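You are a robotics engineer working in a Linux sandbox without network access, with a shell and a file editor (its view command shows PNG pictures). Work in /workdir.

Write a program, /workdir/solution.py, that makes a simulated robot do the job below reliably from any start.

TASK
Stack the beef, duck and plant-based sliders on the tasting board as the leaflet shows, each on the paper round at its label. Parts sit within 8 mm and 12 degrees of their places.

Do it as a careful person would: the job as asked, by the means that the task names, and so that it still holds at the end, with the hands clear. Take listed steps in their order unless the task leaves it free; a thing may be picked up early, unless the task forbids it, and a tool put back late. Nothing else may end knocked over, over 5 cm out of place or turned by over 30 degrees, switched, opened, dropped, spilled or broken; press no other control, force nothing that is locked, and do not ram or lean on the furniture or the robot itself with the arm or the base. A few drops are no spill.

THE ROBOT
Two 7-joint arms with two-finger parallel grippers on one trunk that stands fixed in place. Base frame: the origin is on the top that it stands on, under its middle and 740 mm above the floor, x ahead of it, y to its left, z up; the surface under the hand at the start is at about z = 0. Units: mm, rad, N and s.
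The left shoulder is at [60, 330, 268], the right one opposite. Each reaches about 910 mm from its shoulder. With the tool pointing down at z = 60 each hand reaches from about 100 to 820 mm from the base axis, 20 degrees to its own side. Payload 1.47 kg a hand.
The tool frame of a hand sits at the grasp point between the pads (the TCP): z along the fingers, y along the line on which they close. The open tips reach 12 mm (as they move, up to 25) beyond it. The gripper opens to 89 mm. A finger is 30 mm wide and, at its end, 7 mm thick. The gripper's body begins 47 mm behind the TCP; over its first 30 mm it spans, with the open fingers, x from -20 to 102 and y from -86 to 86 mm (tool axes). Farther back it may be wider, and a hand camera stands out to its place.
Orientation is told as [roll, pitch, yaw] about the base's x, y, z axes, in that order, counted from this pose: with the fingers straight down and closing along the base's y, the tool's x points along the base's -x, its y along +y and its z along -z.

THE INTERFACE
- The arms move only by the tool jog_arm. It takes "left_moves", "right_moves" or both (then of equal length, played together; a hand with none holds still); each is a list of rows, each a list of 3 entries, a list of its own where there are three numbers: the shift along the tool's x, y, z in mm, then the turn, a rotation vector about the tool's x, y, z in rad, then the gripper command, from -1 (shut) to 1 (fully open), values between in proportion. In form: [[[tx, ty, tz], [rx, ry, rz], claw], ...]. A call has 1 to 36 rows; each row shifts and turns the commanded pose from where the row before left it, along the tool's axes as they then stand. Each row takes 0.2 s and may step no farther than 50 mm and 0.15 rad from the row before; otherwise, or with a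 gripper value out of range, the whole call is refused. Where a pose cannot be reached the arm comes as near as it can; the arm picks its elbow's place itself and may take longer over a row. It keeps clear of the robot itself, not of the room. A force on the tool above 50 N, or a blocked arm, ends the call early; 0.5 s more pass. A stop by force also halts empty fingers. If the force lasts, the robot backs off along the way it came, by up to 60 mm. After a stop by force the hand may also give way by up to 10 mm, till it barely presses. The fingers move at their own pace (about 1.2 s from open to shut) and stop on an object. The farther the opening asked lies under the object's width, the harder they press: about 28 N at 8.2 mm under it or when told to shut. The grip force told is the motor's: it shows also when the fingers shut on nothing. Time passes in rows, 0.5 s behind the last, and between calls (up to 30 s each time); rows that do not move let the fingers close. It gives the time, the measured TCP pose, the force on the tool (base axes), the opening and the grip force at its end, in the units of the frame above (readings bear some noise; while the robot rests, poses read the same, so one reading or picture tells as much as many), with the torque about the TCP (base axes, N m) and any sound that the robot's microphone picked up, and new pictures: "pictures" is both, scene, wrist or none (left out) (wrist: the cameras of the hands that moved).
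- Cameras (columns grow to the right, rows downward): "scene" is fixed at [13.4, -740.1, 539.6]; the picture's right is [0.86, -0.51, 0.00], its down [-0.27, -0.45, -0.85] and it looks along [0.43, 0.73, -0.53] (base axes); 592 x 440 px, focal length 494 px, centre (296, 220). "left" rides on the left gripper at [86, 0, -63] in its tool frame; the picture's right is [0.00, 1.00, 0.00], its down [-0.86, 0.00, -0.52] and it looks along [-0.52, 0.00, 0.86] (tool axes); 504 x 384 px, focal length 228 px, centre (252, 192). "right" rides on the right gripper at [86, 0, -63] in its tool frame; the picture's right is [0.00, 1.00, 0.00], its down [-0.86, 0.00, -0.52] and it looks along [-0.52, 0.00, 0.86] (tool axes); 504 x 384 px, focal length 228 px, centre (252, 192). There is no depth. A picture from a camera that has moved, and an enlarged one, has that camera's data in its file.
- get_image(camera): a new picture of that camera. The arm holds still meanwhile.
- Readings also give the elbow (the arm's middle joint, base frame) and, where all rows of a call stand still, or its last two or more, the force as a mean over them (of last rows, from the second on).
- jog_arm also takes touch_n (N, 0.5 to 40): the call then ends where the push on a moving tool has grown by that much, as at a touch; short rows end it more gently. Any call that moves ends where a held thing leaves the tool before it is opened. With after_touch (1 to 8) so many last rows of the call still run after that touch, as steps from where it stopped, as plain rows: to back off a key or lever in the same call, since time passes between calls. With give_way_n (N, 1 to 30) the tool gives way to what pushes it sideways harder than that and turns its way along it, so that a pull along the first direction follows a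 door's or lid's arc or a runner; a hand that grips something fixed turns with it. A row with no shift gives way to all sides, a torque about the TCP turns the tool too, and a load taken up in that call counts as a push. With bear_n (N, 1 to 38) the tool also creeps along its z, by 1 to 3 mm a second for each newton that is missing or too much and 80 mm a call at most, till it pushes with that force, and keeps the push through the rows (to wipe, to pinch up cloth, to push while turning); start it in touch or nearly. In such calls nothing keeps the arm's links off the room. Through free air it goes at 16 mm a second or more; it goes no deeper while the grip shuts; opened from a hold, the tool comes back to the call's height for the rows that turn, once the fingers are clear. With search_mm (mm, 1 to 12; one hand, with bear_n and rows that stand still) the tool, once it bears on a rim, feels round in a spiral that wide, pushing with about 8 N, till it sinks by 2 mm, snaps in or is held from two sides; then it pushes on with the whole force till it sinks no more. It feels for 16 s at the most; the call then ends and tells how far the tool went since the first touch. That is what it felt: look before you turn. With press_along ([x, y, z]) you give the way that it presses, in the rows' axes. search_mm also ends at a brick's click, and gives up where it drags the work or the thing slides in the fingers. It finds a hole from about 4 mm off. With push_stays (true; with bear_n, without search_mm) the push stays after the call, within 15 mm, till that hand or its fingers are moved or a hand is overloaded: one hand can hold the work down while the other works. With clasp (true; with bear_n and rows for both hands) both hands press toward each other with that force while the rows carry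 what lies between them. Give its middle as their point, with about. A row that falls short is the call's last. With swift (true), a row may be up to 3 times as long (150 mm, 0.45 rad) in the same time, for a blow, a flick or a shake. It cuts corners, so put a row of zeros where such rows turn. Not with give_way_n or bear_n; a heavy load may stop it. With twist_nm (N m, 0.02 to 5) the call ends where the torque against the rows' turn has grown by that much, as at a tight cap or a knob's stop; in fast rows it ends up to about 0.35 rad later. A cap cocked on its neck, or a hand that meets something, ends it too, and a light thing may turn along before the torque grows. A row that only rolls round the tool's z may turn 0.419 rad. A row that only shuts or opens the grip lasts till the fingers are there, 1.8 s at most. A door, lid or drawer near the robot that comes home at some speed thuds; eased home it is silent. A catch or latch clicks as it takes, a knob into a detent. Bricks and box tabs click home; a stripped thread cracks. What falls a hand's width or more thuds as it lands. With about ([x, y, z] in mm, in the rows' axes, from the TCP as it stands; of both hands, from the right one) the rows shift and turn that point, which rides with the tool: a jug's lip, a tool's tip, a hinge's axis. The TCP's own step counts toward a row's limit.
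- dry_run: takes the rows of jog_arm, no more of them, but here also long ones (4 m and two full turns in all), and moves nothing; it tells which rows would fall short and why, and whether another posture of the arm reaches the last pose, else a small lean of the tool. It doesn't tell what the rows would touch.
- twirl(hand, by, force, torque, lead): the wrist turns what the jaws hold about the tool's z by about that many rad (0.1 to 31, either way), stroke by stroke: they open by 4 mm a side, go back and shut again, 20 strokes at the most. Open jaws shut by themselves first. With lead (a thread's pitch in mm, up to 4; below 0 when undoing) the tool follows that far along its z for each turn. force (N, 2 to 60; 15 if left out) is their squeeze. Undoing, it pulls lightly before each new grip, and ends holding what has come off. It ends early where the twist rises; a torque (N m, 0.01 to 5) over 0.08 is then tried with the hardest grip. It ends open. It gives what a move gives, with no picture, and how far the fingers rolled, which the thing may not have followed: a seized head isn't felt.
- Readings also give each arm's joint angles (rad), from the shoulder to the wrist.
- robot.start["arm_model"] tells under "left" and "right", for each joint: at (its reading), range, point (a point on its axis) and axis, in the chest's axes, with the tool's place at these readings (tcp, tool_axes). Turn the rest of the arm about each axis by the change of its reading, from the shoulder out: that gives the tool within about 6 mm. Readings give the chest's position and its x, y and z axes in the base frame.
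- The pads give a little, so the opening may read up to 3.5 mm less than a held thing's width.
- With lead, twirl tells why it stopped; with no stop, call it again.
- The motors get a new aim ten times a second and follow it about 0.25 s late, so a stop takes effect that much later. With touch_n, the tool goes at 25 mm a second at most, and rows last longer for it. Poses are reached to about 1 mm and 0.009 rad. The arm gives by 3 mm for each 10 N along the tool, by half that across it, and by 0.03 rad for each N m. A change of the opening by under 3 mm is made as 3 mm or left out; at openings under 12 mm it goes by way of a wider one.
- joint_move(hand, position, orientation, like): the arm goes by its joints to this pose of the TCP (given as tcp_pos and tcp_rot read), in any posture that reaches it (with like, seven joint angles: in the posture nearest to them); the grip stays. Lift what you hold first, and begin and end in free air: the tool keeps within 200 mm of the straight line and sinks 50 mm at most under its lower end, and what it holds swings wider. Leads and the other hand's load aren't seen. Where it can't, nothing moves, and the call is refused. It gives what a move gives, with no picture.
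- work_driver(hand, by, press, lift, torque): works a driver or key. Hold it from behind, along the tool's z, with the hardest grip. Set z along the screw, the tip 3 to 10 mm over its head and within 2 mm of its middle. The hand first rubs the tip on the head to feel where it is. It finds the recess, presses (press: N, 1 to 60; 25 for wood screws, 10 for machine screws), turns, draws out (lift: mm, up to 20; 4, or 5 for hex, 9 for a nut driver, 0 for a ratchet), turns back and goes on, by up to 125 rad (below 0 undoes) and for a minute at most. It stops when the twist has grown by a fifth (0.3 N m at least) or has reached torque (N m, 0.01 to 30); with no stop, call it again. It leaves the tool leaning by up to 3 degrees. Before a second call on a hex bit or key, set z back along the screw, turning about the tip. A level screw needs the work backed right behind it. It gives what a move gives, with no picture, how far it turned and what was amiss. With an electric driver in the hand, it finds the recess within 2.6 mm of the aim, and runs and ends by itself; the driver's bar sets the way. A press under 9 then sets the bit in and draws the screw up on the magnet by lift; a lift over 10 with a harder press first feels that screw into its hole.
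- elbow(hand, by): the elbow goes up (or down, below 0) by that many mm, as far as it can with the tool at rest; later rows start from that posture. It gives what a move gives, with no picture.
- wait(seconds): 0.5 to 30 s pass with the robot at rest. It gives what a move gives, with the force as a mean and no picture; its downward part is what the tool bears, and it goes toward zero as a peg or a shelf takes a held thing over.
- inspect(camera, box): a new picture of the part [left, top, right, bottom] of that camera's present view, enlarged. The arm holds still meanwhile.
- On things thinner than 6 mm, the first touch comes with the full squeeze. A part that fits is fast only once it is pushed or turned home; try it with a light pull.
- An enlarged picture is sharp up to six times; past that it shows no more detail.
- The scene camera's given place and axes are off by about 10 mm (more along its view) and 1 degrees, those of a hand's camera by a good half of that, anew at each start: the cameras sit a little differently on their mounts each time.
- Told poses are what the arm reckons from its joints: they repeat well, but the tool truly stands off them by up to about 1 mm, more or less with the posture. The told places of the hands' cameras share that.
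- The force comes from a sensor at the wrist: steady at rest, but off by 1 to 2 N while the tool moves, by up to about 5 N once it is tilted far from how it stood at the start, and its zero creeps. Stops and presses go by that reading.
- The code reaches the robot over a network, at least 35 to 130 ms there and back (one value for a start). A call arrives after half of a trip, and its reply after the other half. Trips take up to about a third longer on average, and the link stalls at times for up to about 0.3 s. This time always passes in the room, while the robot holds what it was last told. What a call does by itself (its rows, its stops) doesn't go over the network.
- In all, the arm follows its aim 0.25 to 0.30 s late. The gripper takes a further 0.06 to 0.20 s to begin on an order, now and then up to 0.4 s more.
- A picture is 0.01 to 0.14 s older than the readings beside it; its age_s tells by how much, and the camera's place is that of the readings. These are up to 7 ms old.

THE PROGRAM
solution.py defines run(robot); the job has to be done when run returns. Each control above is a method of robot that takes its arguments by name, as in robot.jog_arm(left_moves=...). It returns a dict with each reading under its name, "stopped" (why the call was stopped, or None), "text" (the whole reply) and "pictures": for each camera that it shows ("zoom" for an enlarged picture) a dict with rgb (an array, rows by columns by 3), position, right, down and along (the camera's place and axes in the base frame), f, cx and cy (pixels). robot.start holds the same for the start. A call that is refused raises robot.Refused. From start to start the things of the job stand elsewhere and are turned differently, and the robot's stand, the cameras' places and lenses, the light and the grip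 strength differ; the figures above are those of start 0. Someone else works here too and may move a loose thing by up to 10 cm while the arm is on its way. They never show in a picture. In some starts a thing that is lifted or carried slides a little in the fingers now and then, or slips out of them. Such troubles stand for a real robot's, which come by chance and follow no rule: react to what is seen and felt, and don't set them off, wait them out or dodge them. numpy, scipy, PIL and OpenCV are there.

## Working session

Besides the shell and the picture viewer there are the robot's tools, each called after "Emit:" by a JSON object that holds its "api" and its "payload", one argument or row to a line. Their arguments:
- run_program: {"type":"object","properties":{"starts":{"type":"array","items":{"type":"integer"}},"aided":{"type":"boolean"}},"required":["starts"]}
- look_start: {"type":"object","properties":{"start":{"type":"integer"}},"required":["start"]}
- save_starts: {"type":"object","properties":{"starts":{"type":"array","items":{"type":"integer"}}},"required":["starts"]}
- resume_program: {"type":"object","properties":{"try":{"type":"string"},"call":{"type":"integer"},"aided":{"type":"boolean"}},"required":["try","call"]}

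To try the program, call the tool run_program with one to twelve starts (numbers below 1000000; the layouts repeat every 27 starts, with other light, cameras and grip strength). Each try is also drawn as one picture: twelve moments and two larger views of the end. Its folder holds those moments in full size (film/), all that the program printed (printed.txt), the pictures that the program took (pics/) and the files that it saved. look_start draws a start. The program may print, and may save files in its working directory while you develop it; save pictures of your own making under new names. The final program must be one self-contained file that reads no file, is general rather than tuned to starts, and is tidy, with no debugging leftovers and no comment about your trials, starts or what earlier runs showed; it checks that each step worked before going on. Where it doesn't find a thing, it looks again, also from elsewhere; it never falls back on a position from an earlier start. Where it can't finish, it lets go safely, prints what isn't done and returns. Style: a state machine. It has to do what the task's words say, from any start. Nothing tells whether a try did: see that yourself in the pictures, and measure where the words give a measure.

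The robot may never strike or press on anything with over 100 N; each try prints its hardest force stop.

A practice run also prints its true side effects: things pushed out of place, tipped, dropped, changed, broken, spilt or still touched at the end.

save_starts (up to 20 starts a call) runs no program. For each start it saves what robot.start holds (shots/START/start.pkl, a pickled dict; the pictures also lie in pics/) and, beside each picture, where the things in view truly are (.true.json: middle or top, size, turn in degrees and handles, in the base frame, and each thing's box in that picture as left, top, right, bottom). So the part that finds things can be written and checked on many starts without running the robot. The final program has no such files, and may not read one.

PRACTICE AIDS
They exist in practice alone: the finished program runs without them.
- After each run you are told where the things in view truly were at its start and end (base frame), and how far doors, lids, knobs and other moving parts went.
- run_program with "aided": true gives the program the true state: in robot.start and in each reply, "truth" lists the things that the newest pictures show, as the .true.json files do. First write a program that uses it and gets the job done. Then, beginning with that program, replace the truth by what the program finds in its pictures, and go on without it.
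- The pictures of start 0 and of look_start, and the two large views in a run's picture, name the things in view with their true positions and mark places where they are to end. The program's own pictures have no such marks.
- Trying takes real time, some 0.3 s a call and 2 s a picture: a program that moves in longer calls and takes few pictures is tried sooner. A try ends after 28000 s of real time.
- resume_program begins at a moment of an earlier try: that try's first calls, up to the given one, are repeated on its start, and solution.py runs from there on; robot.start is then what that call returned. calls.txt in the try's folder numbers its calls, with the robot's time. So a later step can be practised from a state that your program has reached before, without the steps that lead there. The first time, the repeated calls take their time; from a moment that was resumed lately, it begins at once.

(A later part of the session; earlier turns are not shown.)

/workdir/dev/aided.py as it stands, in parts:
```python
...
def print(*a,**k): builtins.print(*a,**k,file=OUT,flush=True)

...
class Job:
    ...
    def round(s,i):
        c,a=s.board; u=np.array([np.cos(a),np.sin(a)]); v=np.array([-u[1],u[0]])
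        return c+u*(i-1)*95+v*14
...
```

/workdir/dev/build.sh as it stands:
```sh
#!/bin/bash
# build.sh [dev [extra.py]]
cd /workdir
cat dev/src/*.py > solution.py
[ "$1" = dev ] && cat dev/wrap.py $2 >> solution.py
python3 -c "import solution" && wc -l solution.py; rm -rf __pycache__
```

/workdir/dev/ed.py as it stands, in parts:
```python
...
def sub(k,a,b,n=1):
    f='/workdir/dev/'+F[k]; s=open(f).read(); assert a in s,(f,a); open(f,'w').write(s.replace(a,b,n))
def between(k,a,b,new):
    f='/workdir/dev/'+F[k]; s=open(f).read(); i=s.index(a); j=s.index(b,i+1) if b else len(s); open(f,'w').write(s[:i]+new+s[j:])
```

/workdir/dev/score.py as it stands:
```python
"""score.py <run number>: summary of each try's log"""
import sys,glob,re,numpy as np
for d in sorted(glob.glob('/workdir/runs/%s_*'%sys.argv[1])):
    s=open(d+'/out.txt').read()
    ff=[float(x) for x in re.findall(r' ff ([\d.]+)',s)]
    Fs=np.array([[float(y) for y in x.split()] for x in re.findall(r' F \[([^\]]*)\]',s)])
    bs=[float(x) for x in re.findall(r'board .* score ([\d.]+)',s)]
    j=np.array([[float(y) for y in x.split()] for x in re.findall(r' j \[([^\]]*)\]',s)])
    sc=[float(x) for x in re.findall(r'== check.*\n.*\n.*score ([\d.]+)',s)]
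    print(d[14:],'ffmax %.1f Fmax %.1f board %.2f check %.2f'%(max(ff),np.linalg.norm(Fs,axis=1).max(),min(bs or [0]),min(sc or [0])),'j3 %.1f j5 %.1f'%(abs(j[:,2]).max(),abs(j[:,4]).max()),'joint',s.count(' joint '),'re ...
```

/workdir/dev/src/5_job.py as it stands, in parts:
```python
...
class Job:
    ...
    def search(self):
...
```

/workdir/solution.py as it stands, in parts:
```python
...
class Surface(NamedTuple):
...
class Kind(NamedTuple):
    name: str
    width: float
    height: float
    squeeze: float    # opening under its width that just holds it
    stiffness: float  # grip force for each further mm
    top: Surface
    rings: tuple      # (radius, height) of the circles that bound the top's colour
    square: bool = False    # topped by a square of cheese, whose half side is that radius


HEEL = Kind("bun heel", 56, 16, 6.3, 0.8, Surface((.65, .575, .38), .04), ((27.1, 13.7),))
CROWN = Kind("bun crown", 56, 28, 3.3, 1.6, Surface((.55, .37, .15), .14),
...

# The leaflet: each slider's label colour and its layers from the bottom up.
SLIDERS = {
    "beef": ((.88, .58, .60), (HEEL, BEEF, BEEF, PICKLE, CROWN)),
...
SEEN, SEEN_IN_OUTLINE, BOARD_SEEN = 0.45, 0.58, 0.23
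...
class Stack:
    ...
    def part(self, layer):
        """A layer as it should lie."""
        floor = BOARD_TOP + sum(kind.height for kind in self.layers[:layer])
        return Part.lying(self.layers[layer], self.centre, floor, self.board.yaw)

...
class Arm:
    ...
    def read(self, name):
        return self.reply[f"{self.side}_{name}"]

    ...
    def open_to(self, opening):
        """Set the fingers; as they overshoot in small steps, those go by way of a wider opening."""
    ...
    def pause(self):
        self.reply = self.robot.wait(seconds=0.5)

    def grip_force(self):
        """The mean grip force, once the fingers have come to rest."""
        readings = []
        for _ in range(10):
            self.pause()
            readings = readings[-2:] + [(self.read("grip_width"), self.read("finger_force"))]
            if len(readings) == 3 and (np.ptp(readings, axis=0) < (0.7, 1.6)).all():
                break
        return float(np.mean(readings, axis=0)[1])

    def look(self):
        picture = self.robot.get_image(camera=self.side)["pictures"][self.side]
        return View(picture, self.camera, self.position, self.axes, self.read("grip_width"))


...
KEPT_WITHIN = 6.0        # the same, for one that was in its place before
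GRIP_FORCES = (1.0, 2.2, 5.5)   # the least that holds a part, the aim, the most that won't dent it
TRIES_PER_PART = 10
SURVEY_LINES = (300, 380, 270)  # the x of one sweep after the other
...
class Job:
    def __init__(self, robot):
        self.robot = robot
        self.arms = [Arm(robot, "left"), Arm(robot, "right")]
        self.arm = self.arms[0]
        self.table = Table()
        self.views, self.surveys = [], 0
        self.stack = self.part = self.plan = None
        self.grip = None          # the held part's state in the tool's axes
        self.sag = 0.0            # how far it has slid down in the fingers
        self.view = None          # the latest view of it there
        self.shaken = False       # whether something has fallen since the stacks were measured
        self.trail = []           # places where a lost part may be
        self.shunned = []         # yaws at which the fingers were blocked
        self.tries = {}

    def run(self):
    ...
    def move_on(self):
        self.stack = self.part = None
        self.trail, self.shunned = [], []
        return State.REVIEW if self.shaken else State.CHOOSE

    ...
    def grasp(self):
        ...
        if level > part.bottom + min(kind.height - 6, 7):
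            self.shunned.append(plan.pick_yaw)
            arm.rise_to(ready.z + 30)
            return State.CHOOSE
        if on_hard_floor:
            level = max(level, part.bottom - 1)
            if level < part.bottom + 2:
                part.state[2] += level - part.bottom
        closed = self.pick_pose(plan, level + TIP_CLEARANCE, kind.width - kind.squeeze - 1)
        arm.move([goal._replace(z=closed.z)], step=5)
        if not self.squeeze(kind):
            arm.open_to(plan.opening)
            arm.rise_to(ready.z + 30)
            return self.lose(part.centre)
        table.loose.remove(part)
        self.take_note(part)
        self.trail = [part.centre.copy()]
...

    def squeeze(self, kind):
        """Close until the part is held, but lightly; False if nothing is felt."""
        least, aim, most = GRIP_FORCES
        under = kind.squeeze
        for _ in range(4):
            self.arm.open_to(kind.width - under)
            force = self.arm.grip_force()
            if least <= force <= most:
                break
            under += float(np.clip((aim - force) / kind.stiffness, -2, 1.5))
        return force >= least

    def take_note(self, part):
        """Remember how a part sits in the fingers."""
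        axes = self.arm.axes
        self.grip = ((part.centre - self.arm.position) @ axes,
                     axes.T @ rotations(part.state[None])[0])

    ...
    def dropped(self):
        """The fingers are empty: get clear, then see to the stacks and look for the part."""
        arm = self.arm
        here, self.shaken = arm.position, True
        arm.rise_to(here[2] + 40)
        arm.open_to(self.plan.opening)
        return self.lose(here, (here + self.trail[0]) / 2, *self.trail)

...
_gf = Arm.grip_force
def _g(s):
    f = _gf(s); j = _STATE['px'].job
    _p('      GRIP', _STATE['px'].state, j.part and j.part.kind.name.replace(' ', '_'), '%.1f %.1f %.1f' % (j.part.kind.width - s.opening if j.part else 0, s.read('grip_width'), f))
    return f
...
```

```bash
cd /workdir; cat > dev/t17.py <<'EOF'
import glob,collections,numpy as np
S=collections.defaultdict(list)
for f in sorted(glob.glob('/workdir/runs/034_*/scan.txt')):
    rows=[l.split() for l in open(f)]; last=None; seen=collections.Counter()
    for i in range(0,len(rows),7):
        r=rows[i:i+7]; k,u=r[0][0],float(r[0][1])
        if last is None or u<=last[1] or k!=last[0]:
            seen[k]+=1; cur={}
            if not (k.startswith('plant') and seen[k]>1): S[k].append(cur)
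        cur[u]=np.array([[float(x[2]),(float(x[4])+float(x[6]))/2] for x in r]); last=(k,u)
for k,v in S.items():
    if k[:3] in ('bun','che','oni','pic'):
        print(k,' | '.join(' '.join('%.1f%s'%(np.median(a[:,1]),'*'*int(a[:,0].any())) for a in c.values()) for c in v))
for T in (0.3,0.5,0.7):
  print('T',T)
  for k,v in S.items():
    odd=[];F=[];U=[];miss=0
    for c in v:
        p=1
        for u,a in c.items():
            o=a[:,0].mean(); hit=((a[:,0]==0)&(a[:,1]>=T))
            odd.append(p*o); F+= [(p/7,x) for x in a[hit,1]]; U.append((p*hit.mean(),u)); p*=1-o-hit.mean()
        miss+=p
    F=np.array(F);U=np.array(U)
    print('  ',k[:12].ljust(12),'odd %.3f'%(sum(odd)/len(v)),'F %.1f'%np.average(F[:,1],weights=F[:,0]),'under %.1f'%np.average(U[:,1],weights=U[:,0]),'left %.2f'%(miss/len(v)))
EOF
python3 dev/t17.py
```

```text
bun_heel 0.1 0.4 0.2 0.6* | 0.2 0.4 0.4 0.8* | 0.1 0.1 0.1 0.6 0.8 0.6* | 0.4 1.0* | 0.1 0.2 0.4 0.4 1.1* | 0.3 0.6 0.9* | 0.1 0.1 0.1 0.6 0.4 0.9* | 0.4 5.0* | 0.1 0.1 0.1 0.5 0.6 0.8* | 0.1 0.1 0.0 0.5 0.9 1.0* | 0.3 0.8* | 0.1 0.1 0.1 0.7 0.6 1.1*
cheddar_beef_patty 0.1 0.9 2.8 6.1* | 0.1 2.0 3.0* | 0.1 2.6 3.5 6.8* | 0.1 2.5 3.6* | 0.1 2.9 2.8 3.8* | 0.1 2.7 2.8 3.7* | 0.1 0.1 0.1 1.6 | 0.6 2.4 3.3*
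pickle_slice 0.2 0.6 0.3 0.9* | 0.1 0.1 1.2 1.0* | 0.5 0.6 0.6 5.3* | 0.1 0.1 0.8 0.8 0.5* | 0.1 0.2 0.8 1.3 1.2* | 0.1 0.1 0.9 1.2* | 0.1 0.6 0.4 0.4* | 0.1 0.1 0.9 1.0*
onion_slice 0.1 0.1 0.9 2.0* | 0.1 0.1 0.1 1.6 2.6 3.0* | 0.1 0.1 0.6 1.8* | 0.1 0.1 0.9 2.2*
bun_crown 0.1 0.9 1.5* | 0.1 0.1 0.1 0.1 0.8 1.6 | 0.1 0.8 1.6* | 0.9 1.2* | 0.1 0.1 0.8 1.2 2.4* | 0.1 0.1 0.6 1.2* | 0.7 1.9* | 0.1 0.7 0.9 1.8* | 0.4 1.2 1.9* | 1.1 1.6* | 0.1 0.1 0.1 0.1 0.8 1.8* | 0.1 0.8 1.4*
T 0.3
   bun_heel     odd 0.030 F 0.6 under 1.8 left 0.00
   cheddar_beef odd 0.000 F 1.9 under 1.0 left 0.02
   duck_patty   odd 0.000 F 0.7 under 0.6 left 0.00
   tomato_slice odd 0.005 F 0.9 under 1.5 left 0.00
   plant-based_ odd 0.000 F 0.9 under 1.8 left 0.00
   pickle_slice odd 0.001 F 0.8 under 1.7 left 0.00
   onion_slice  odd 0.000 F 0.9 under 1.5 left 0.00
   bun_crown    odd 0.002 F 0.8 under 1.6 left 0.00
T 0.5
   bun_heel     odd 0.110 F 0.7 under 2.2 left 0.05
   cheddar_beef odd 0.003 F 2.0 under 1.0 left 0.04
   duck_patty   odd 0.013 F 0.8 under 0.8 left 0.00
   tomato_slice odd 0.019 F 0.9 under 1.6 left 0.01
   plant-based_ odd 0.000 F 0.9 under 1.8 left 0.00
   pickle_slice odd 0.018 F 0.9 under 1.8 left 0.03
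   onion_slice  odd 0.005 F 1.1 under 1.6 left 0.00
   bun_crown    odd 0.013 F 1.0 under 1.7 left 0.00
T 0.7
   bun_heel     odd 0.182 F 0.9 under 2.5 left 0.17
   cheddar_beef odd 0.005 F 2.3 under 1.1 left 0.05
   duck_patty   odd 0.043 F 1.0 under 1.0 left 0.04
   tomato_slice odd 0.049 F 1.0 under 1.6 left 0.06
   plant-based_ odd 0.037 F 1.1 under 1.9 left 0.04
   pickle_slice odd 0.059 F 1.0 under 2.0 left 0.06
   onion_slice  odd 0.038 F 1.4 under 1.7 left 0.00
   bun_crown    odd 0.041 F 1.1 under 1.8 left 0.01
```

```bash
cd /workdir/dev; cat ed.py; python3 - <<'EOF'
import glob,re,numpy as np
m=[]
for f in sorted(glob.glob('/workdir/runs/0[23]*/out.txt')):
    st=None; v=[]
    for l in open(f):
        if l.startswith('=='): st=l.split()[1]
        g=re.search(r'#\d+ (wait|jog_a) .* w ([\d.]+) ff ([\d.-]+)',l)
        if g and st in('survey','calibrate','approach','review'): v.append(float(g[3]))
    if len(v)>50: m.append((np.mean(v),np.percentile(v,99),max(v)))
print(len(m),np.min(m,0).round(2),np.max(m,0).round(2))
EOF
grep -c "the held" ../runs/034_*/out.txt ../runs/029_*/out.txt | tr '\n' ' '
```

```text
F=dict(F='src/1_facts.py',V='src/2_vision.py',T='src/3_table.py',A='src/4_arm.py',J='src/5_job.py',W='wrap.py')
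def sub(k,a,b,n=1):
    f='/workdir/dev/'+F[k]; s=open(f).read(); assert a in s,(f,a); open(f,'w').write(s.replace(a,b,n))
def between(k,a,b,new):
    f='/workdir/dev/'+F[k]; s=open(f).read(); i=s.index(a); j=s.index(b,i+1) if b else len(s); open(f,'w').write(s[:i]+new+s[j:])
33 [0.05 0.19 0.2 ] [0.08 0.29 0.3 ]
../runs/034_start132/out.txt:1 ../runs/034_start146/out.txt:1 ../runs/034_start147/out.txt:2 ../runs/034_start159/out.txt:2 ../runs/029_start143/out.txt:0 ../runs/029_start144/out.txt:1 ../runs/029_start145/out.txt:1 ../runs/029_start146/out.txt:5 ../runs/029_start147/out.txt:0 ../runs/029_start148/out.txt:1 
```

```bash
cd /workdir/dev; python3 - <<'EOF'
from ed import *
sub('F','''    squeeze: float    # opening under its width that just holds it
    stiffness: float  # grip force for each further mm
''','')
sub('F','''    rings: tuple      # (radius, height) of the circles that bound the top's colour
    square: bool = False    # topped''','''    rings: tuple            # (radius, height) of the circles that bound the top's colour
    square: bool = False    # topped''')
between('F','HEEL = Kind','\n# The leaflet','''HEEL = Kind("bun heel", 56, 16, Surface((.65, .575, .38), .04), ((27.1, 13.7),))
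CROWN = Kind("bun crown", 56, 28, Surface((.55, .37, .15), .14),
             ((27.5, 1.5), (28.4, 7), (27.5, 13), (24.5, 19), (17.5, 25), (8, 28)))
BEEF = Kind("cheddar beef patty", 56, 11, Surface((.64, .39, .045), .45),
            ((21.6, 10.8),), square=True)
DUCK = Kind("duck patty", 54, 13, Surface((.69, .676, .615), .25), ((21.9, 12.7),), square=True)
PLANT = Kind("plant-based patty", 55, 14, Surface((.34, .275, .17), .35),
             ((26.3, 1), (27.2, 7), (25.6, 12.5)))
TOMATO = Kind("tomato slice", 50, 10, Surface((.60, .145, .09), .45), ((24.4, 1.5), (24.5, 10)))
ONION = Kind("onion slice", 46, 9, Surface((.60, .53, .64), .45), ((21.4, 9),))
PICKLE = Kind("pickle slice", 40, 9, Surface((.45, .48, .18), .45), ((19.3, 9),))
''')
between('A','    def grip_force(self):','    def look(self):','''    def grip_force(self, count=3):
        """The mean of so many readings of the grip force, with the fingers at rest."""
        readings = [(self.read("grip_width"), self.read("finger_force"))]
        for _ in range(count + 8):
            self.pause()
            readings = readings[1 - count:] + [(self.read("grip_width"), self.read("finger_force"))]
            if len(readings) == count and (np.ptp(readings, axis=0) < (0.7, 2.0)).all():
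                break
        return float(np.mean(readings, axis=0)[1])

''')
sub('J','''GRIP_FORCES = (1.0, 2.2, 5.5)   # the least that holds a part, the aim, the most that won't dent it
''','''SQUEEZES = np.arange(0.5, 6.1, 0.5)   # how far under a part's width the fingers close, in turn
GRIP_FELT = 0.3          # the mean grip force from which a part is held
GRIP_EMPTY = 0.16        # the most that empty fingers show as a long mean
''')
sub('J','''        self.shunned = []         # yaws at which the fingers were blocked
''','''        self.shunned = []         # yaws at which the fingers were blocked
        self.slips = 0            # how often the part has left the fingers
''')
sub('J','self.trail, self.shunned = [], []','self.trail, self.shunned, self.slips = [], [], 0')
sub('J','kind.width - kind.squeeze - 1)','kind.width - 3)')
between('J','    def squeeze(self, kind):','    def take_note','''    def squeeze(self, kind):
        """Close a little farther each time until the part is felt; False if it never is.

        Fingers that run deep into soft food jolt and crush it, so only a part that has
        slipped is given a further step or two.
        """
        felt = 0
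        for under in SQUEEZES:
            self.arm.open_to(kind.width - under)
            felt += self.arm.grip_force() > GRIP_FELT
            if felt > min(self.slips, 2):
                break
        return felt > 0

''')
sub('J','''        return self.arm.read("finger_force") > 0.7 or self.arm.grip_force() > 0.5 \\
            or seen and part.score > SEEN + 0.15 and self.sag < 5
''','''        return (self.arm.read("finger_force") > 2 * GRIP_FELT
                or seen and part.score > SEEN + 0.15 and self.sag < 5
                or self.arm.grip_force(count=8) > GRIP_EMPTY)
''')
sub('J','''        here, self.shaken = arm.position, True
''','''        here, self.shaken = arm.position, True
        self.slips += 1
''')
sub('W','''def _g(s):
    f = _gf(s)''','''def _g(s, count=3):
    f = _gf(s, count)''')
EOF
./build.sh; awk 'length>100' ../solution.py; grep -n "\.squeeze\|stiffness" ../solution.py; ./build.sh dev
```

```text
1464 solution.py
1294:        if not self.squeeze(kind):
1557 solution.py
```

Emit:
{"api": "run_program", "payload": {
  "starts": [151,155,159,161,162,163,164,165],
  "aided": true
}}

```text
start 151: the program ran to its end; ended at 884 s after 720 calls; force stops 0; side effects: none; picture: runs/035_start151/film.png
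truly, at the start (base frame, mm): tasting board middle [338.0, 47.0, 8.0], turned -93.0 degrees; slider bun heel middle [176.0, 452.0, 12.0], turned -88.0 degrees; cheddar beef patty middle [248.0, -188.0, 10.0], turned -108.0 degrees; cheddar beef patty middle [277.0, -376.0, 10.0], turned -108.0 degrees; pickle slice middle [196.0, -350.0, 9.0], turned -108.0 degrees; sesame slider crown middle [261.0, 455.0, 18.0], turned -88.0 degrees; slider bun heel middle [179.0, 367.0, 12.0], turned -88.0 degrees; white cheese duck patty middle [384.0, -321.0, 11.0], turned -108.0 degrees; tomato slice middle [329.0, -214.0, 9.0], turned -108.0 degrees; red onion slice middle [303.0, -295.0, 9.0], turned -108.0 degrees; sesame slider crown middle [264.0, 370.0, 18.0], turned -88.0 degrees; slider bun heel middle [181.0, 282.0, 12.0], turned -88.0 degrees; tomato slice middle [358.0, -402.0, 9.0], turned -108.0 degrees; plain plant-based patty middle [222.0, -269.0, 11.0], turned -108.0 degrees; pickle slice middle [410.0, -240.0, 9.0], turned -108.0 degrees; sesame slider crown middle [266.0, 285.0, 18.0], turned -88.0 degrees
truly, at the end (base frame, mm): tasting board middle [338.0, 47.0, 8.0], turned -93.0 degrees; slider bun heel middle [356.0, 140.0, 24.0], turned -137.0 degrees; cheddar beef patty middle [357.0, 142.0, 37.0], turned -94.0 degrees; cheddar beef patty middle [355.0, 143.0, 48.0], turned -92.0 degrees; sesame slider crown middle [356.0, 140.0, 77.0], turned -142.0 degrees; slider bun heel middle [350.0, 45.0, 24.0], turned -120.0 degrees; white cheese duck patty middle [351.0, 46.0, 38.0], turned -93.0 degrees; tomato slice middle [347.0, -48.0, 37.0], turned -96.0 degrees; red onion slice middle [353.0, 47.0, 59.0], turned -84.0 degrees; sesame slider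 crown middle [352.0, 45.0, 78.0], turned -118.0 degrees; slider bun heel middle [347.0, -49.0, 24.0], turned -107.0 degrees; tomato slice middle [352.0, 45.0, 50.0], turned -72.0 degrees; plain plant-based patty middle [347.0, -48.0, 49.0], turned -96.0 degrees; pickle slice middle [355.0, 139.0, 58.0], turned -81.0 degrees; sesame slider crown middle [347.0, -49.0, 79.0], turned -100.0 degrees; shallow bun pan middle [222.0, 369.0, 6.0], turned -88.0 degrees
The beef slider is stacked.
The duck slider is stacked.
The plant slider is stacked.
t=884 calls=720 cpu=29 check(duck0 #103) search(duck0 #113) approach(beef1 #190) carry(beef3 #401) search(beef3 #411) carry(beef3 #451) search(beef3 #461) carry(beef3 #502) search(beef3 #512) grasp(beef3 #520) grasp(beef3 #529)

start 155: the program ran to its end; ended at 620 s after 484 calls; force stops 0; side effects: none; picture: runs/035_start155/film.png
truly, at the start (base frame, mm): tasting board middle [285.0, 11.0, 8.0], turned 129.0 degrees; slider bun heel middle [210.0, 437.0, 12.0], turned -88.0 degrees; cheddar beef patty middle [237.0, -233.0, 10.0], turned -92.0 degrees; cheddar beef patty middle [315.0, -406.0, 10.0], turned -92.0 degrees; pickle slice middle [230.0, -403.0, 9.0], turned -92.0 degrees; sesame slider crown middle [295.0, 440.0, 18.0], turned -88.0 degrees; slider bun heel middle [213.0, 352.0, 12.0], turned -88.0 degrees; white cheese duck patty middle [403.0, -325.0, 11.0], turned -92.0 degrees; tomato slice middle [322.0, -237.0, 9.0], turned -92.0 degrees; red onion slice middle [318.0, -322.0, 9.0], turned -92.0 degrees; sesame slider crown middle [298.0, 355.0, 18.0], turned -88.0 degrees; slider bun heel middle [216.0, 267.0, 12.0], turned -88.0 degrees; tomato slice middle [400.0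, -410.0, 9.0], turned -92.0 degrees; plain plant-based patty middle [233.0, -318.0, 11.0], turned -92.0 degrees; pickle slice middle [407.0, -240.0, 9.0], turned -92.0 degrees; sesame slider crown middle [301.0, 270.0, 18.0], turned -88.0 degrees
truly, at the end (base frame, mm): tasting board middle [285.0, 11.0, 8.0], turned 129.0 degrees; slider bun heel middle [214.0, 76.0, 24.0], turned -116.0 degrees; cheddar beef patty middle [333.0, -71.0, 37.0], turned -51.0 degrees; cheddar beef patty middle [333.0, -71.0, 48.0], turned -141.0 degrees; sesame slider crown middle [215.0, 76.0, 79.0], turned -161.0 degrees; slider bun heel middle [274.0, 2.0, 24.0], turned -124.0 degrees; white cheese duck patty middle [275.0, 3.0, 38.0], turned -50.0 degrees; tomato slice middle [213.0, 77.0, 37.0], turned -68.0 degrees; sesame slider crown middle [274.0, 1.0, 78.0], turned -118.0 degrees; slider bun heel middle [334.0, -72.0, 24.0], turned -99.0 degrees; tomato slice middle [272.0, 2.0, 50.0], turned -110.0 degrees; plain plant-based patty middle [214.0, 77.0, 49.0], turned -56.0 degrees; pickle slice middle [213.0, 76.0, 60.0], turned -87.0 degrees; sesame slider crown middle [334.0, -71.0, 77.0], turned -100.0 degrees; shallow bun pan middle [256.0, 354.0, 6.0], turned -88.0 degrees; shallow filling pan middle [318.0, -322.0, 6.0], turned -92.0 degrees
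The beef slider is stacked.
The duck slider is stacked.
The plant slider is stacked.
t=620 calls=484 cpu=21 approach(plant0 #103)

start 159: the program ran to its end; ended at 672 s after 517 calls; force stops 0; side effects: none; picture: runs/035_start159/film.png
truly, at the start (base frame, mm): tasting board middle [259.0, -9.0, 8.0], turned -90.0 degrees; slider bun heel middle [235.0, 438.0, 12.0], turned -75.0 degrees; cheddar beef patty middle [187.0, -274.0, 10.0], turned -77.0 degrees; cheddar beef patty middle [307.0, -421.0, 10.0], turned -77.0 degrees; pickle slice middle [225.0, -440.0, 9.0], turned -77.0 degrees; sesame slider crown middle [317.0, 459.0, 18.0], turned -75.0 degrees; slider bun heel middle [256.0, 355.0, 12.0], turned -75.0 degrees; white cheese duck patty middle [372.0, -319.0, 11.0], turned -77.0 degrees; tomato slice middle [270.0, -255.0, 9.0], turned -77.0 degrees; red onion slice middle [289.0, -338.0, 9.0], turned -77.0 degrees; sesame slider crown middle [338.0, 377.0, 18.0], turned -75.0 degrees; slider bun heel middle [278.0, 273.0, 12.0], turned -75.0 degrees; tomato slice middle [390.0, -402.0, 9.0], turned -77.0 degrees; plain plant-based patty middle [206.0, -357.0, 11.0], turned -77.0 degrees; pickle slice middle [353.0, -236.0, 9.0], turned -77.0 degrees; sesame slider crown middle [360.0, 295.0, 18.0], turned -75.0 degrees
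truly, at the end (base frame, mm): tasting board middle [259.0, -9.0, 8.0], turned -90.0 degrees; slider bun heel middle [272.0, 85.0, 24.0], turned -87.0 degrees; cheddar beef patty middle [275.0, 86.0, 37.0], turned 0.0 degrees; cheddar beef patty middle [274.0, 85.0, 48.0], turned 0.0 degrees; sesame slider crown middle [272.0, 84.0, 77.0], turned -148.0 degrees; slider bun heel middle [270.0, -9.0, 24.0], turned -106.0 degrees; white cheese duck patty middle [273.0, -10.0, 38.0], turned -91.0 degrees; tomato slice middle [271.0, -105.0, 37.0], turned -89.0 degrees; red onion slice middle [273.0, -9.0, 59.0], turned -47.0 degrees; sesame slider crown middle [271.0, -8.0, 78.0], turned -112.0 degrees; slider bun heel middle [270.0, -103.0, 24.0], turned -99.0 degrees; tomato slice middle [273.0, -10.0, 50.0], turned -41.0 degrees; plain plant-based patty middle [272.0, -104.0, 49.0], turned -47.0 degrees; pickle slice middle [274.0, 84.0, 58.0], turned -54.0 degrees; sesame slider crown middle [270.0, -105.0, 79.0], turned -99.0 degrees; shallow bun pan middle [297.0, 366.0, 6.0], turned -75.0 degrees
The beef slider is stacked.
The duck slider is stacked.
The plant slider is stacked.
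t=672 calls=517 cpu=25

start 161: the program ran to its end; ended at 772 s after 569 calls; force stops 0; side effects: none; picture: runs/035_start161/film.png
truly, at the start (base frame, mm): tasting board middle [323.0, 13.0, 8.0], turned -92.0 degrees; slider bun heel middle [314.0, 438.0, 12.0], turned -89.0 degrees; cheddar beef patty middle [254.0, -216.0, 10.0], turned -102.0 degrees; cheddar beef patty middle [303.0, -400.0, 10.0], turned -102.0 degrees; pickle slice middle [219.0, -383.0, 9.0], turned -102.0 degrees; sesame slider crown middle [399.0, 439.0, 18.0], turned -89.0 degrees; slider bun heel middle [316.0, 353.0, 12.0], turned -89.0 degrees; white cheese duck patty middle [403.0, -334.0, 11.0], turned -102.0 degrees; tomato slice middle [337.0, -233.0, 9.0], turned -102.0 degrees; red onion slice middle [320.0, -316.0, 9.0], turned -102.0 degrees; sesame slider crown middle [401.0, 354.0, 18.0], turned -89.0 degrees; slider bun heel middle [317.0, 268.0, 12.0], turned -89.0 degrees; tomato slice middle [386.0, -417.0, 9.0], turned -102.0 degrees; plain plant-based patty middle [237.0, -299.0, 11.0], turned -102.0 degrees; pickle slice middle [420.0, -250.0, 9.0], turned -102.0 degrees; sesame slider crown middle [402.0, 269.0, 18.0], turned -89.0 degrees
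truly, at the end (base frame, mm): tasting board middle [323.0, 13.0, 8.0], turned -92.0 degrees; slider bun heel middle [341.0, 108.0, 24.0], turned -89.0 degrees; cheddar beef patty middle [340.0, 108.0, 37.0], turned -92.0 degrees; cheddar beef patty middle [340.0, 109.0, 48.0], turned -93.0 degrees; pickle slice middle [333.0, -82.0, 60.0], turned -71.0 degrees; sesame slider crown middle [342.0, 109.0, 77.0], turned -150.0 degrees; slider bun heel middle [337.0, 14.0, 24.0], turned -119.0 degrees; white cheese duck patty middle [336.0, 14.0, 38.0], turned -92.0 degrees; tomato slice middle [332.0, -82.0, 37.0], turned -101.0 degrees; red onion slice middle [337.0, 12.0, 59.0], turned -78.0 degrees; sesame slider crown middle [337.0, 13.0, 78.0], turned -119.0 degrees; slider bun heel middle [333.0, -82.0, 24.0], turned -156.0 degrees; tomato slice middle [336.0, 13.0, 50.0], turned -65.0 degrees; plain plant-based patty middle [333.0, -82.0, 49.0], turned -84.0 degrees; pickle slice middle [339.0, 106.0, 58.0], turned -108.0 degrees; sesame slider crown middle [333.0, -82.0, 79.0], turned -90.0 degrees
The beef slider is stacked.
The duck slider is stacked.
The plant slider is stacked.
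t=772 calls=569 cpu=24 carry(duck1 #185) search(duck1 #199)

start 162: the program ran to its end; ended at 678 s after 527 calls; force stops 0; side effects: none; picture: runs/035_start162/film.png
truly, at the start (base frame, mm): tasting board middle [334.0, 68.0, 8.0], turned -11.0 degrees; slider bun heel middle [274.0, 427.0, 12.0], turned -77.0 degrees; cheddar beef patty middle [245.0, -197.0, 10.0], turned -87.0 degrees; cheddar beef patty middle [338.0, -363.0, 10.0], turned -87.0 degrees; pickle slice middle [253.0, -367.0, 9.0], turned -87.0 degrees; sesame slider crown middle [357.0, 446.0, 18.0], turned -77.0 degrees; slider bun heel middle [292.0, 344.0, 12.0], turned -77.0 degrees; white cheese duck patty middle [419.0, -275.0, 11.0], turned -87.0 degrees; tomato slice middle [330.0, -194.0, 9.0], turned -87.0 degrees; red onion slice middle [334.0, -278.0, 9.0], turned -87.0 degrees; sesame slider crown middle [375.0, 363.0, 18.0], turned -77.0 degrees; slider bun heel middle [310.0, 261.0, 12.0], turned -77.0 degrees; tomato slice middle [423.0, -359.0, 9.0], turned -87.0 degrees; plain plant-based patty middle [249.0, -282.0, 11.0], turned -87.0 degrees; pickle slice middle [415.0, -190.0, 9.0], turned -87.0 degrees; sesame slider crown middle [393.0, 280.0, 18.0], turned -77.0 degrees
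truly, at the end (base frame, mm): tasting board middle [334.0, 68.0, 8.0], turned -11.0 degrees; slider bun heel middle [243.0, 101.0, 24.0], turned -90.0 degrees; cheddar beef patty middle [243.0, 99.0, 37.0], turned -101.0 degrees; cheddar beef patty middle [244.0, 100.0, 48.0], turned -100.0 degrees; pickle slice middle [242.0, 99.0, 58.0], turned -46.0 degrees; sesame slider crown middle [242.0, 101.0, 77.0], turned -90.0 degrees; slider bun heel middle [337.0, 83.0, 24.0], turned -102.0 degrees; white cheese duck patty middle [339.0, 82.0, 38.0], turned -100.0 degrees; tomato slice middle [432.0, 64.0, 37.0], turned -15.0 degrees; red onion slice middle [337.0, 81.0, 59.0], turned -64.0 degrees; sesame slider crown middle [337.0, 82.0, 78.0], turned -102.0 degrees; slider bun heel middle [431.0, 65.0, 24.0], turned -95.0 degrees; tomato slice middle [337.0, 82.0, 50.0], turned -111.0 degrees; plain plant-based patty middle [432.0, 64.0, 49.0], turned 3.0 degrees; pickle slice middle [430.0, 65.0, 60.0], turned -87.0 degrees; sesame slider crown middle [431.0, 65.0, 79.0], turned -114.0 degrees
The beef slider is stacked.
The duck slider is stacked.
The plant slider is stacked.
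t=678 calls=527 cpu=20

start 163: the program ran to its end; ended at 760 s after 572 calls; force stops 0; side effects: none; picture: runs/035_start163/film.png
truly, at the start (base frame, mm): tasting board middle [285.0, -43.0, 8.0], turned -95.0 degrees; slider bun heel middle [335.0, 406.0, 12.0], turned -105.0 degrees; cheddar beef patty middle [202.0, -326.0, 10.0], turned -75.0 degrees; cheddar beef patty middle [329.0, -467.0, 10.0], turned -75.0 degrees; pickle slice middle [247.0, -490.0, 9.0], turned -75.0 degrees; sesame slider crown middle [418.0, 383.0, 18.0], turned -105.0 degrees; slider bun heel middle [313.0, 324.0, 12.0], turned -105.0 degrees; white cheese duck patty middle [388.0, -363.0, 11.0], turned -75.0 degrees; tomato slice middle [284.0, -303.0, 9.0], turned -75.0 degrees; red onion slice middle [306.0, -385.0, 9.0], turned -75.0 degrees; sesame slider crown middle [395.0, 301.0, 18.0], turned -105.0 degrees; slider bun heel middle [291.0, 242.0, 12.0], turned -105.0 degrees; tomato slice middle [411.0, -445.0, 9.0], turned -75.0 degrees; plain plant-based patty middle [224.0, -408.0, 11.0], turned -75.0 degrees; pickle slice middle [366.0, -281.0, 9.0], turned -75.0 degrees; sesame slider crown middle [373.0, 219.0, 18.0], turned -105.0 degrees
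truly, at the end (base frame, mm): tasting board middle [285.0, -43.0, 8.0], turned -95.0 degrees; slider bun heel middle [306.0, 52.0, 24.0], turned -99.0 degrees; cheddar beef patty middle [307.0, 50.0, 37.0], turned -4.0 degrees; cheddar beef patty middle [306.0, 49.0, 48.0], turned -5.0 degrees; pickle slice middle [291.0, -140.0, 60.0], turned -32.0 degrees; sesame slider crown middle [307.0, 51.0, 77.0], turned -93.0 degrees; slider bun heel middle [300.0, -44.0, 24.0], turned -130.0 degrees; white cheese duck patty middle [300.0, -45.0, 38.0], turned -95.0 degrees; tomato slice middle [290.0, -139.0, 37.0], turned -56.0 degrees; red onion slice middle [299.0, -44.0, 59.0], turned -45.0 degrees; sesame slider crown middle [299.0, -44.0, 78.0], turned -105.0 degrees; slider bun heel middle [291.0, -138.0, 24.0], turned -165.0 degrees; tomato slice middle [299.0, -45.0, 50.0], turned -81.0 degrees; plain plant-based patty middle [293.0, -140.0, 49.0], turned -39.0 degrees; pickle slice middle [309.0, 49.0, 58.0], turned -51.0 degrees; sesame slider crown middle [290.0, -140.0, 79.0], turned -165.0 degrees
The beef slider is stacked.
The duck slider is stacked.
The plant slider is stacked.
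t=760 calls=572 cpu=22 grasp(duck2 #280) search(duck2 #297)

start 164: the program ran to its end; ended at 618 s after 504 calls; force stops 0; side effects: none; picture: runs/035_start164/film.png
truly, at the start (base frame, mm): tasting board middle [243.0, -65.0, 8.0], turned 6.0 degrees; slider bun heel middle [301.0, 341.0, 12.0], turned -98.0 degrees; cheddar beef patty middle [232.0, -220.0, 10.0], turned -91.0 degrees; cheddar beef patty middle [315.0, -391.0, 10.0], turned -91.0 degrees; pickle slice middle [230.0, -390.0, 9.0], turned -91.0 degrees; sesame slider crown middle [385.0, 329.0, 18.0], turned -98.0 degrees; slider bun heel middle [288.0, 257.0, 12.0], turned -98.0 degrees; white cheese duck patty middle [401.0, -308.0, 11.0], turned -91.0 degrees; tomato slice middle [317.0, -222.0, 9.0], turned -91.0 degrees; red onion slice middle [316.0, -306.0, 9.0], turned -91.0 degrees; sesame slider crown middle [373.0, 245.0, 18.0], turned -98.0 degrees; slider bun heel middle [276.0, 173.0, 12.0], turned -98.0 degrees; tomato slice middle [400.0, -393.0, 9.0], turned -91.0 degrees; plain plant-based patty middle [231.0, -305.0, 11.0], turned -91.0 degrees; pickle slice middle [402.0, -223.0, 9.0], turned -91.0 degrees; sesame slider crown middle [360.0, 161.0, 18.0], turned -98.0 degrees
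truly, at the end (base frame, mm): tasting board middle [243.0, -65.0, 8.0], turned 6.0 degrees; slider bun heel middle [146.0, -60.0, 24.0], turned -116.0 degrees; cheddar beef patty middle [148.0, -61.0, 37.0], turned -85.0 degrees; cheddar beef patty middle [146.0, -62.0, 48.0], turned -84.0 degrees; sesame slider crown middle [146.0, -60.0, 77.0], turned -177.0 degrees; slider bun heel middle [241.0, -50.0, 24.0], turned -122.0 degrees; white cheese duck patty middle [241.0, -50.0, 38.0], turned -82.0 degrees; sesame slider crown middle [241.0, -50.0, 78.0], turned -123.0 degrees; slider bun heel middle [336.0, -40.0, 24.0], turned -158.0 degrees; tomato slice middle [240.0, -50.0, 50.0], turned -54.0 degrees; plain plant-based patty middle [335.0, -40.0, 49.0], turned -72.0 degrees; sesame slider crown middle [334.0, -40.0, 79.0], turned -98.0 degrees; shallow filling pan middle [316.0, -306.0, 6.0], turned -91.0 degrees
The beef slider is stacked.
The duck slider is stacked.
The plant slider is stacked.
t=618 calls=504 cpu=20

start 165: the program ran to its end; ended at 697 s after 512 calls; force stops 0; side effects: none; picture: runs/035_start165/film.png
truly, at the start (base frame, mm): tasting board middle [331.0, 1.0, 8.0], turned -56.0 degrees; slider bun heel middle [211.0, 445.0, 12.0], turned -88.0 degrees; cheddar beef patty middle [230.0, -240.0, 10.0], turned -87.0 degrees; cheddar beef patty middle [323.0, -405.0, 10.0], turned -87.0 degrees; pickle slice middle [239.0, -410.0, 9.0], turned -87.0 degrees; sesame slider crown middle [296.0, 447.0, 18.0], turned -88.0 degrees; slider bun heel middle [214.0, 360.0, 12.0], turned -88.0 degrees; white cheese duck patty middle [404.0, -316.0, 11.0], turned -87.0 degrees; tomato slice middle [315.0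, -236.0, 9.0], turned -87.0 degrees; red onion slice middle [319.0, -321.0, 9.0], turned -87.0 degrees; sesame slider crown middle [299.0, 362.0, 18.0], turned -88.0 degrees; slider bun heel middle [216.0, 275.0, 12.0], turned -88.0 degrees; tomato slice middle [408.0, -401.0, 9.0], turned -87.0 degrees; plain plant-based patty middle [234.0, -325.0, 11.0], turned -87.0 degrees; pickle slice middle [400.0, -231.0, 9.0], turned -87.0 degrees; sesame slider crown middle [301.0, 278.0, 18.0], turned -88.0 degrees
truly, at the end (base frame, mm): tasting board middle [331.0, 1.0, 8.0], turned -56.0 degrees; slider bun heel middle [290.0, 87.0, 24.0], turned -149.0 degrees; cheddar beef patty middle [288.0, 88.0, 37.0], turned -56.0 degrees; cheddar beef patty middle [290.0, 88.0, 48.0], turned 34.0 degrees; pickle slice middle [394.0, -70.0, 60.0], turned -57.0 degrees; sesame slider crown middle [290.0, 88.0, 77.0], turned -154.0 degrees; slider bun heel middle [343.0, 10.0, 24.0], turned -118.0 degrees; white cheese duck patty middle [342.0, 9.0, 38.0], turned -56.0 degrees; tomato slice middle [395.0, -71.0, 37.0], turned -99.0 degrees; red onion slice middle [342.0, 9.0, 59.0], turned -63.0 degrees; sesame slider crown middle [342.0, 9.0, 78.0], turned -118.0 degrees; slider bun heel middle [395.0, -70.0, 24.0], turned -106.0 degrees; tomato slice middle [341.0, 8.0, 50.0], turned -111.0 degrees; plain plant-based patty middle [394.0, -70.0, 49.0], turned -57.0 degrees; pickle slice middle [288.0, 88.0, 58.0], turned -81.0 degrees; sesame slider crown middle [395.0, -70.0, 79.0], turned -95.0 degrees
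The beef slider is stacked.
The duck slider is stacked.
The plant slider is stacked.
t=697 calls=512 cpu=19
```

```bash
cd /workdir/dev; cat seg.sh; python3 score.py 035; short() { ./seg.sh $1 $2 $3 400 | grep -v "wait\|look" | sed -e 's/ rot \[[^]]*\]//' -e 's/ j \[[^]]*\]//' -e 's/  */ /g' | cut -c1-150; }; echo 151; short 035_start151 93 103; echo; short 035_start151 384 401;  echo 161; short 035_start161 172 186; echo 163; short 035_start163 266 281
```

```text
#!/bin/bash
# seg.sh run from to  : log lines between call numbers
f=$(ls -d /workdir/runs/$1* | head -1)/out.txt
awk -v a=$2 -v b=$3 '/^   #/{n=substr($1,2)+0} n>=a&&n<=b' $f | sed -E 's/ j \[[^]]*\]//; s/ +/ /g' | cut -c1-${4:-170}
035_start151 ffmax 11.7 Fmax 4.2 board 0.31 check 0.71 j3 1.1 j5 0.8 joint 5 refused 0 dry 0 short 0 sound 0
035_start155 ffmax 1.7 Fmax 1.6 board 0.26 check 0.70 j3 1.8 j5 0.9 joint 6 refused 0 dry 0 short 0 sound 0
035_start159 ffmax 1.9 Fmax 1.6 board 0.23 check 0.72 j3 2.2 j5 0.8 joint 5 refused 0 dry 0 short 0 sound 0
035_start161 ffmax 2.6 Fmax 1.4 board 0.29 check 0.68 j3 2.4 j5 0.7 joint 7 refused 0 dry 0 short 0 sound 0
035_start162 ffmax 1.6 Fmax 1.9 board 0.27 check 0.70 j3 1.1 j5 0.9 joint 4 refused 0 dry 0 short 0 sound 0
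035_start163 ffmax 1.8 Fmax 1.3 board 0.24 check 0.72 j3 1.5 j5 1.0 joint 6 refused 0 dry 0 short 0 sound 0
035_start164 ffmax 1.8 Fmax 1.8 board 0.29 check 0.70 j3 1.8 j5 0.9 joint 7 refused 0 dry 0 short 0 sound 0
035_start165 ffmax 1.9 Fmax 1.4 board 0.26 check 0.72 j3 1.1 j5 0.7 joint 5 refused 0 dry 0 short 0 sound 0
151
 #93 jog_a l2 [359.3 41.4 55.9] w 55.1 ff 0.9 F [-0.1 0.9 0.2] 
 #94 jog_a l4 [359.1 41.2 54.2] w 55.1 ff 0.4 F [-0.4 0.9 0.5] stopped in row 4 (left hand): the force on the tool changed by as much
 fit bun heel [340.7 49.3 24. ] tilt 0 yaw -36 score 0.56 moved [-10. 3.5 0. ] err [-18.3 8.3 -10. ] ttilt 0
 #96 jog_a l2 [359.3 41.3 60. ] w 55.1 ff 0.4 F [0. 0.8 0.2] 
 #97 jog_a l2 [366. 37.3 59.7] w 55.1 ff 0.1 F [-0.8 0.7 1.3] 
 #98 jog_a l4 [366. 37.7 58.7] w 55.1 ff 0.6 F [0.1 0.9 0.2] stopped in row 3 (left hand): the force on the tool changed by as much
 fit bun heel [340.6 52.2 24. ] tilt 0 yaw -36 score 0.51 moved [-10.4 6.3 0. ] err [-25.4 15.2 -14. ] ttilt 0
 #100 jog_a l2 [366. 37.3 64.5] w 55.1 ff 0.8 F [0. 0.7 0.1] 
 #101 jog_a l1 [366. 37.3 64.4] w 66.0 ff 0.0 F [-0.1 0.6 0. ] 
 #102 jog_a l4 [365.7 37.6 114.7] w 66.0 ff 0.0 F [0. 0.4 0.3] 
== check t=144 ('duck', 0) bun heel
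 fit bun heel [366.1 36.5 24. ] tilt 0 yaw -3 score 0.78 moved [15.1 -9.2 0. ] err [-0.9 -0.5 0. ] ttilt 0
== choose t=144 ('duck', 0) None
== search t=144 ('duck', 0) None

 GRIP grasp pickle_slice 1.0 39.3 0.0
 #385 jog_a r1 [ 408.7 -241.3 30.2] w 44.5 ff 0.1 F [-0.3 -0.3 0.2] 
 #386 jog_a r1 [ 408.7 -241.3 30.3] w 38.7 ff 1.2 F [-0.1 -0.2 0.4] 
 GRIP grasp pickle_slice 1.5 38.7 1.1
 #389 jog_a r2 [ 408.4 -241.2 50.3] w 38.7 ff 1.3 F [-0.5 -0.2 -0.1] 
 fit pickle slice [ 408.1 -241.3 27.9] tilt 0 yaw 0 score 0.81 moved [-0.5 -0.5 -0.3] err [-0.9 -1.3 -1.1] ttilt 0
== carry t=478 ('beef', 3) pickle slice
 #391 jog_a r32 [354.8 140.5 93.4] w 38.5 ff 0.1 F [-0.1 -0.4 0.3] 
 fit pickle slice [354.9 140.4 75.1] tilt 1 yaw -5 score 0.03 moved [-0. -0.3 3.7] err [-67.1 141.4 70.1] ttilt 0
 GRIP carry pickle_slice 1.5 38.5 0.1
 #400 jog_a r2 [354. 140.1 133.7] w 38.5 ff 0.0 F [ 0. -0.6 0.1] 
 #401 jog_a r1 [354.5 140.1 134. ] w 52.0 ff 0.1 F [-0.1 -0.3 0.2] 
== choose t=495 ('beef', 3) None
== search t=495 ('beef', 3) None
161
 GRIP grasp duck_patty 1.0 52.9 0.5
 #173 jog_a r3 [ 403.5 -332.5 48.4] w 52.9 ff 0.1 F [-0.1 0. -0.9] 
 fit duck patty [ 402.3 -332.1 29.7] tilt 0 yaw -12 score 0.80 moved [-1.4 0.6 -1. ] err [-0.7 -0.1 -1.3] ttilt 0
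== carry t=254 ('duck', 1) duck patty
 #175 jog_a r29 [336.6 13.8 70.8] w 52.9 ff 0.0 F [ 0.1 0. -0.3] 
 fit duck patty [337.7 13.5 44.7] tilt 0 yaw -5 score 0.05 moved [ 0.8 -0.2 -8.4] err [-64.3 348.5 33.7] ttilt 0
 GRIP carry duck_patty 1.0 52.9 0.1
 #184 jog_a r3 [336.5 14. 111.1] w 52.9 ff 0.0 F [-0.2 -0.1 -0.2] 
 #185 jog_a r1 [336.5 14. 111. ] w 65.5 ff 0.0 F [-0.2 -0.1 -0.3] 
== choose t=272 ('duck', 1) None
== search t=272 ('duck', 1) None
 #186 jog_a r5 [336.3 13.6 200.4] w 65.5 ff 0.1 F [ 0.1 -0.3 -0.1] 
163
 #266 jog_a r1 [ 411.2 -443.8 30.5] w 62.2 ff 0.1 F [ 0.2 0.3 -0.4] 
 #267 jog_a r1 [ 411.2 -443.9 30.5] w 49.2 ff 0.4 F [ 0.1 0.4 -0.3] 
 GRIP grasp tomato_slice 0.5 49.2 0.4
 #270 jog_a r3 [ 411.1 -443.7 51.1] w 49.2 ff 0.0 F [ 0.1 0.1 -0.6] 
 fit tomato slice [ 411.1 -443. 22.3] tilt 0 yaw 0 score 0.57 moved [ 1.1 1.4 -7.5] err [ 1.1 2. 13.3] ttilt 0
 GRIP grasp tomato_slice 0.5 49.2 0.1
 #279 jog_a r3 [ 410.6 -443.6 90.8] w 49.2 ff 0.1 F [ 0.3 0.6 -0.7] 
 #280 jog_a r1 [ 410.7 -443.5 90.7] w 62.2 ff 0.1 F [ 0.2 0.3 -0.6] 
== choose t=375 ('duck', 2) None
== search t=375 ('duck', 2) None
 #281 jog_a r5 [ 410.7 -444.3 200.3] w 62.2 ff 0.0 F [ 0. 0.4 -0.5] 
```

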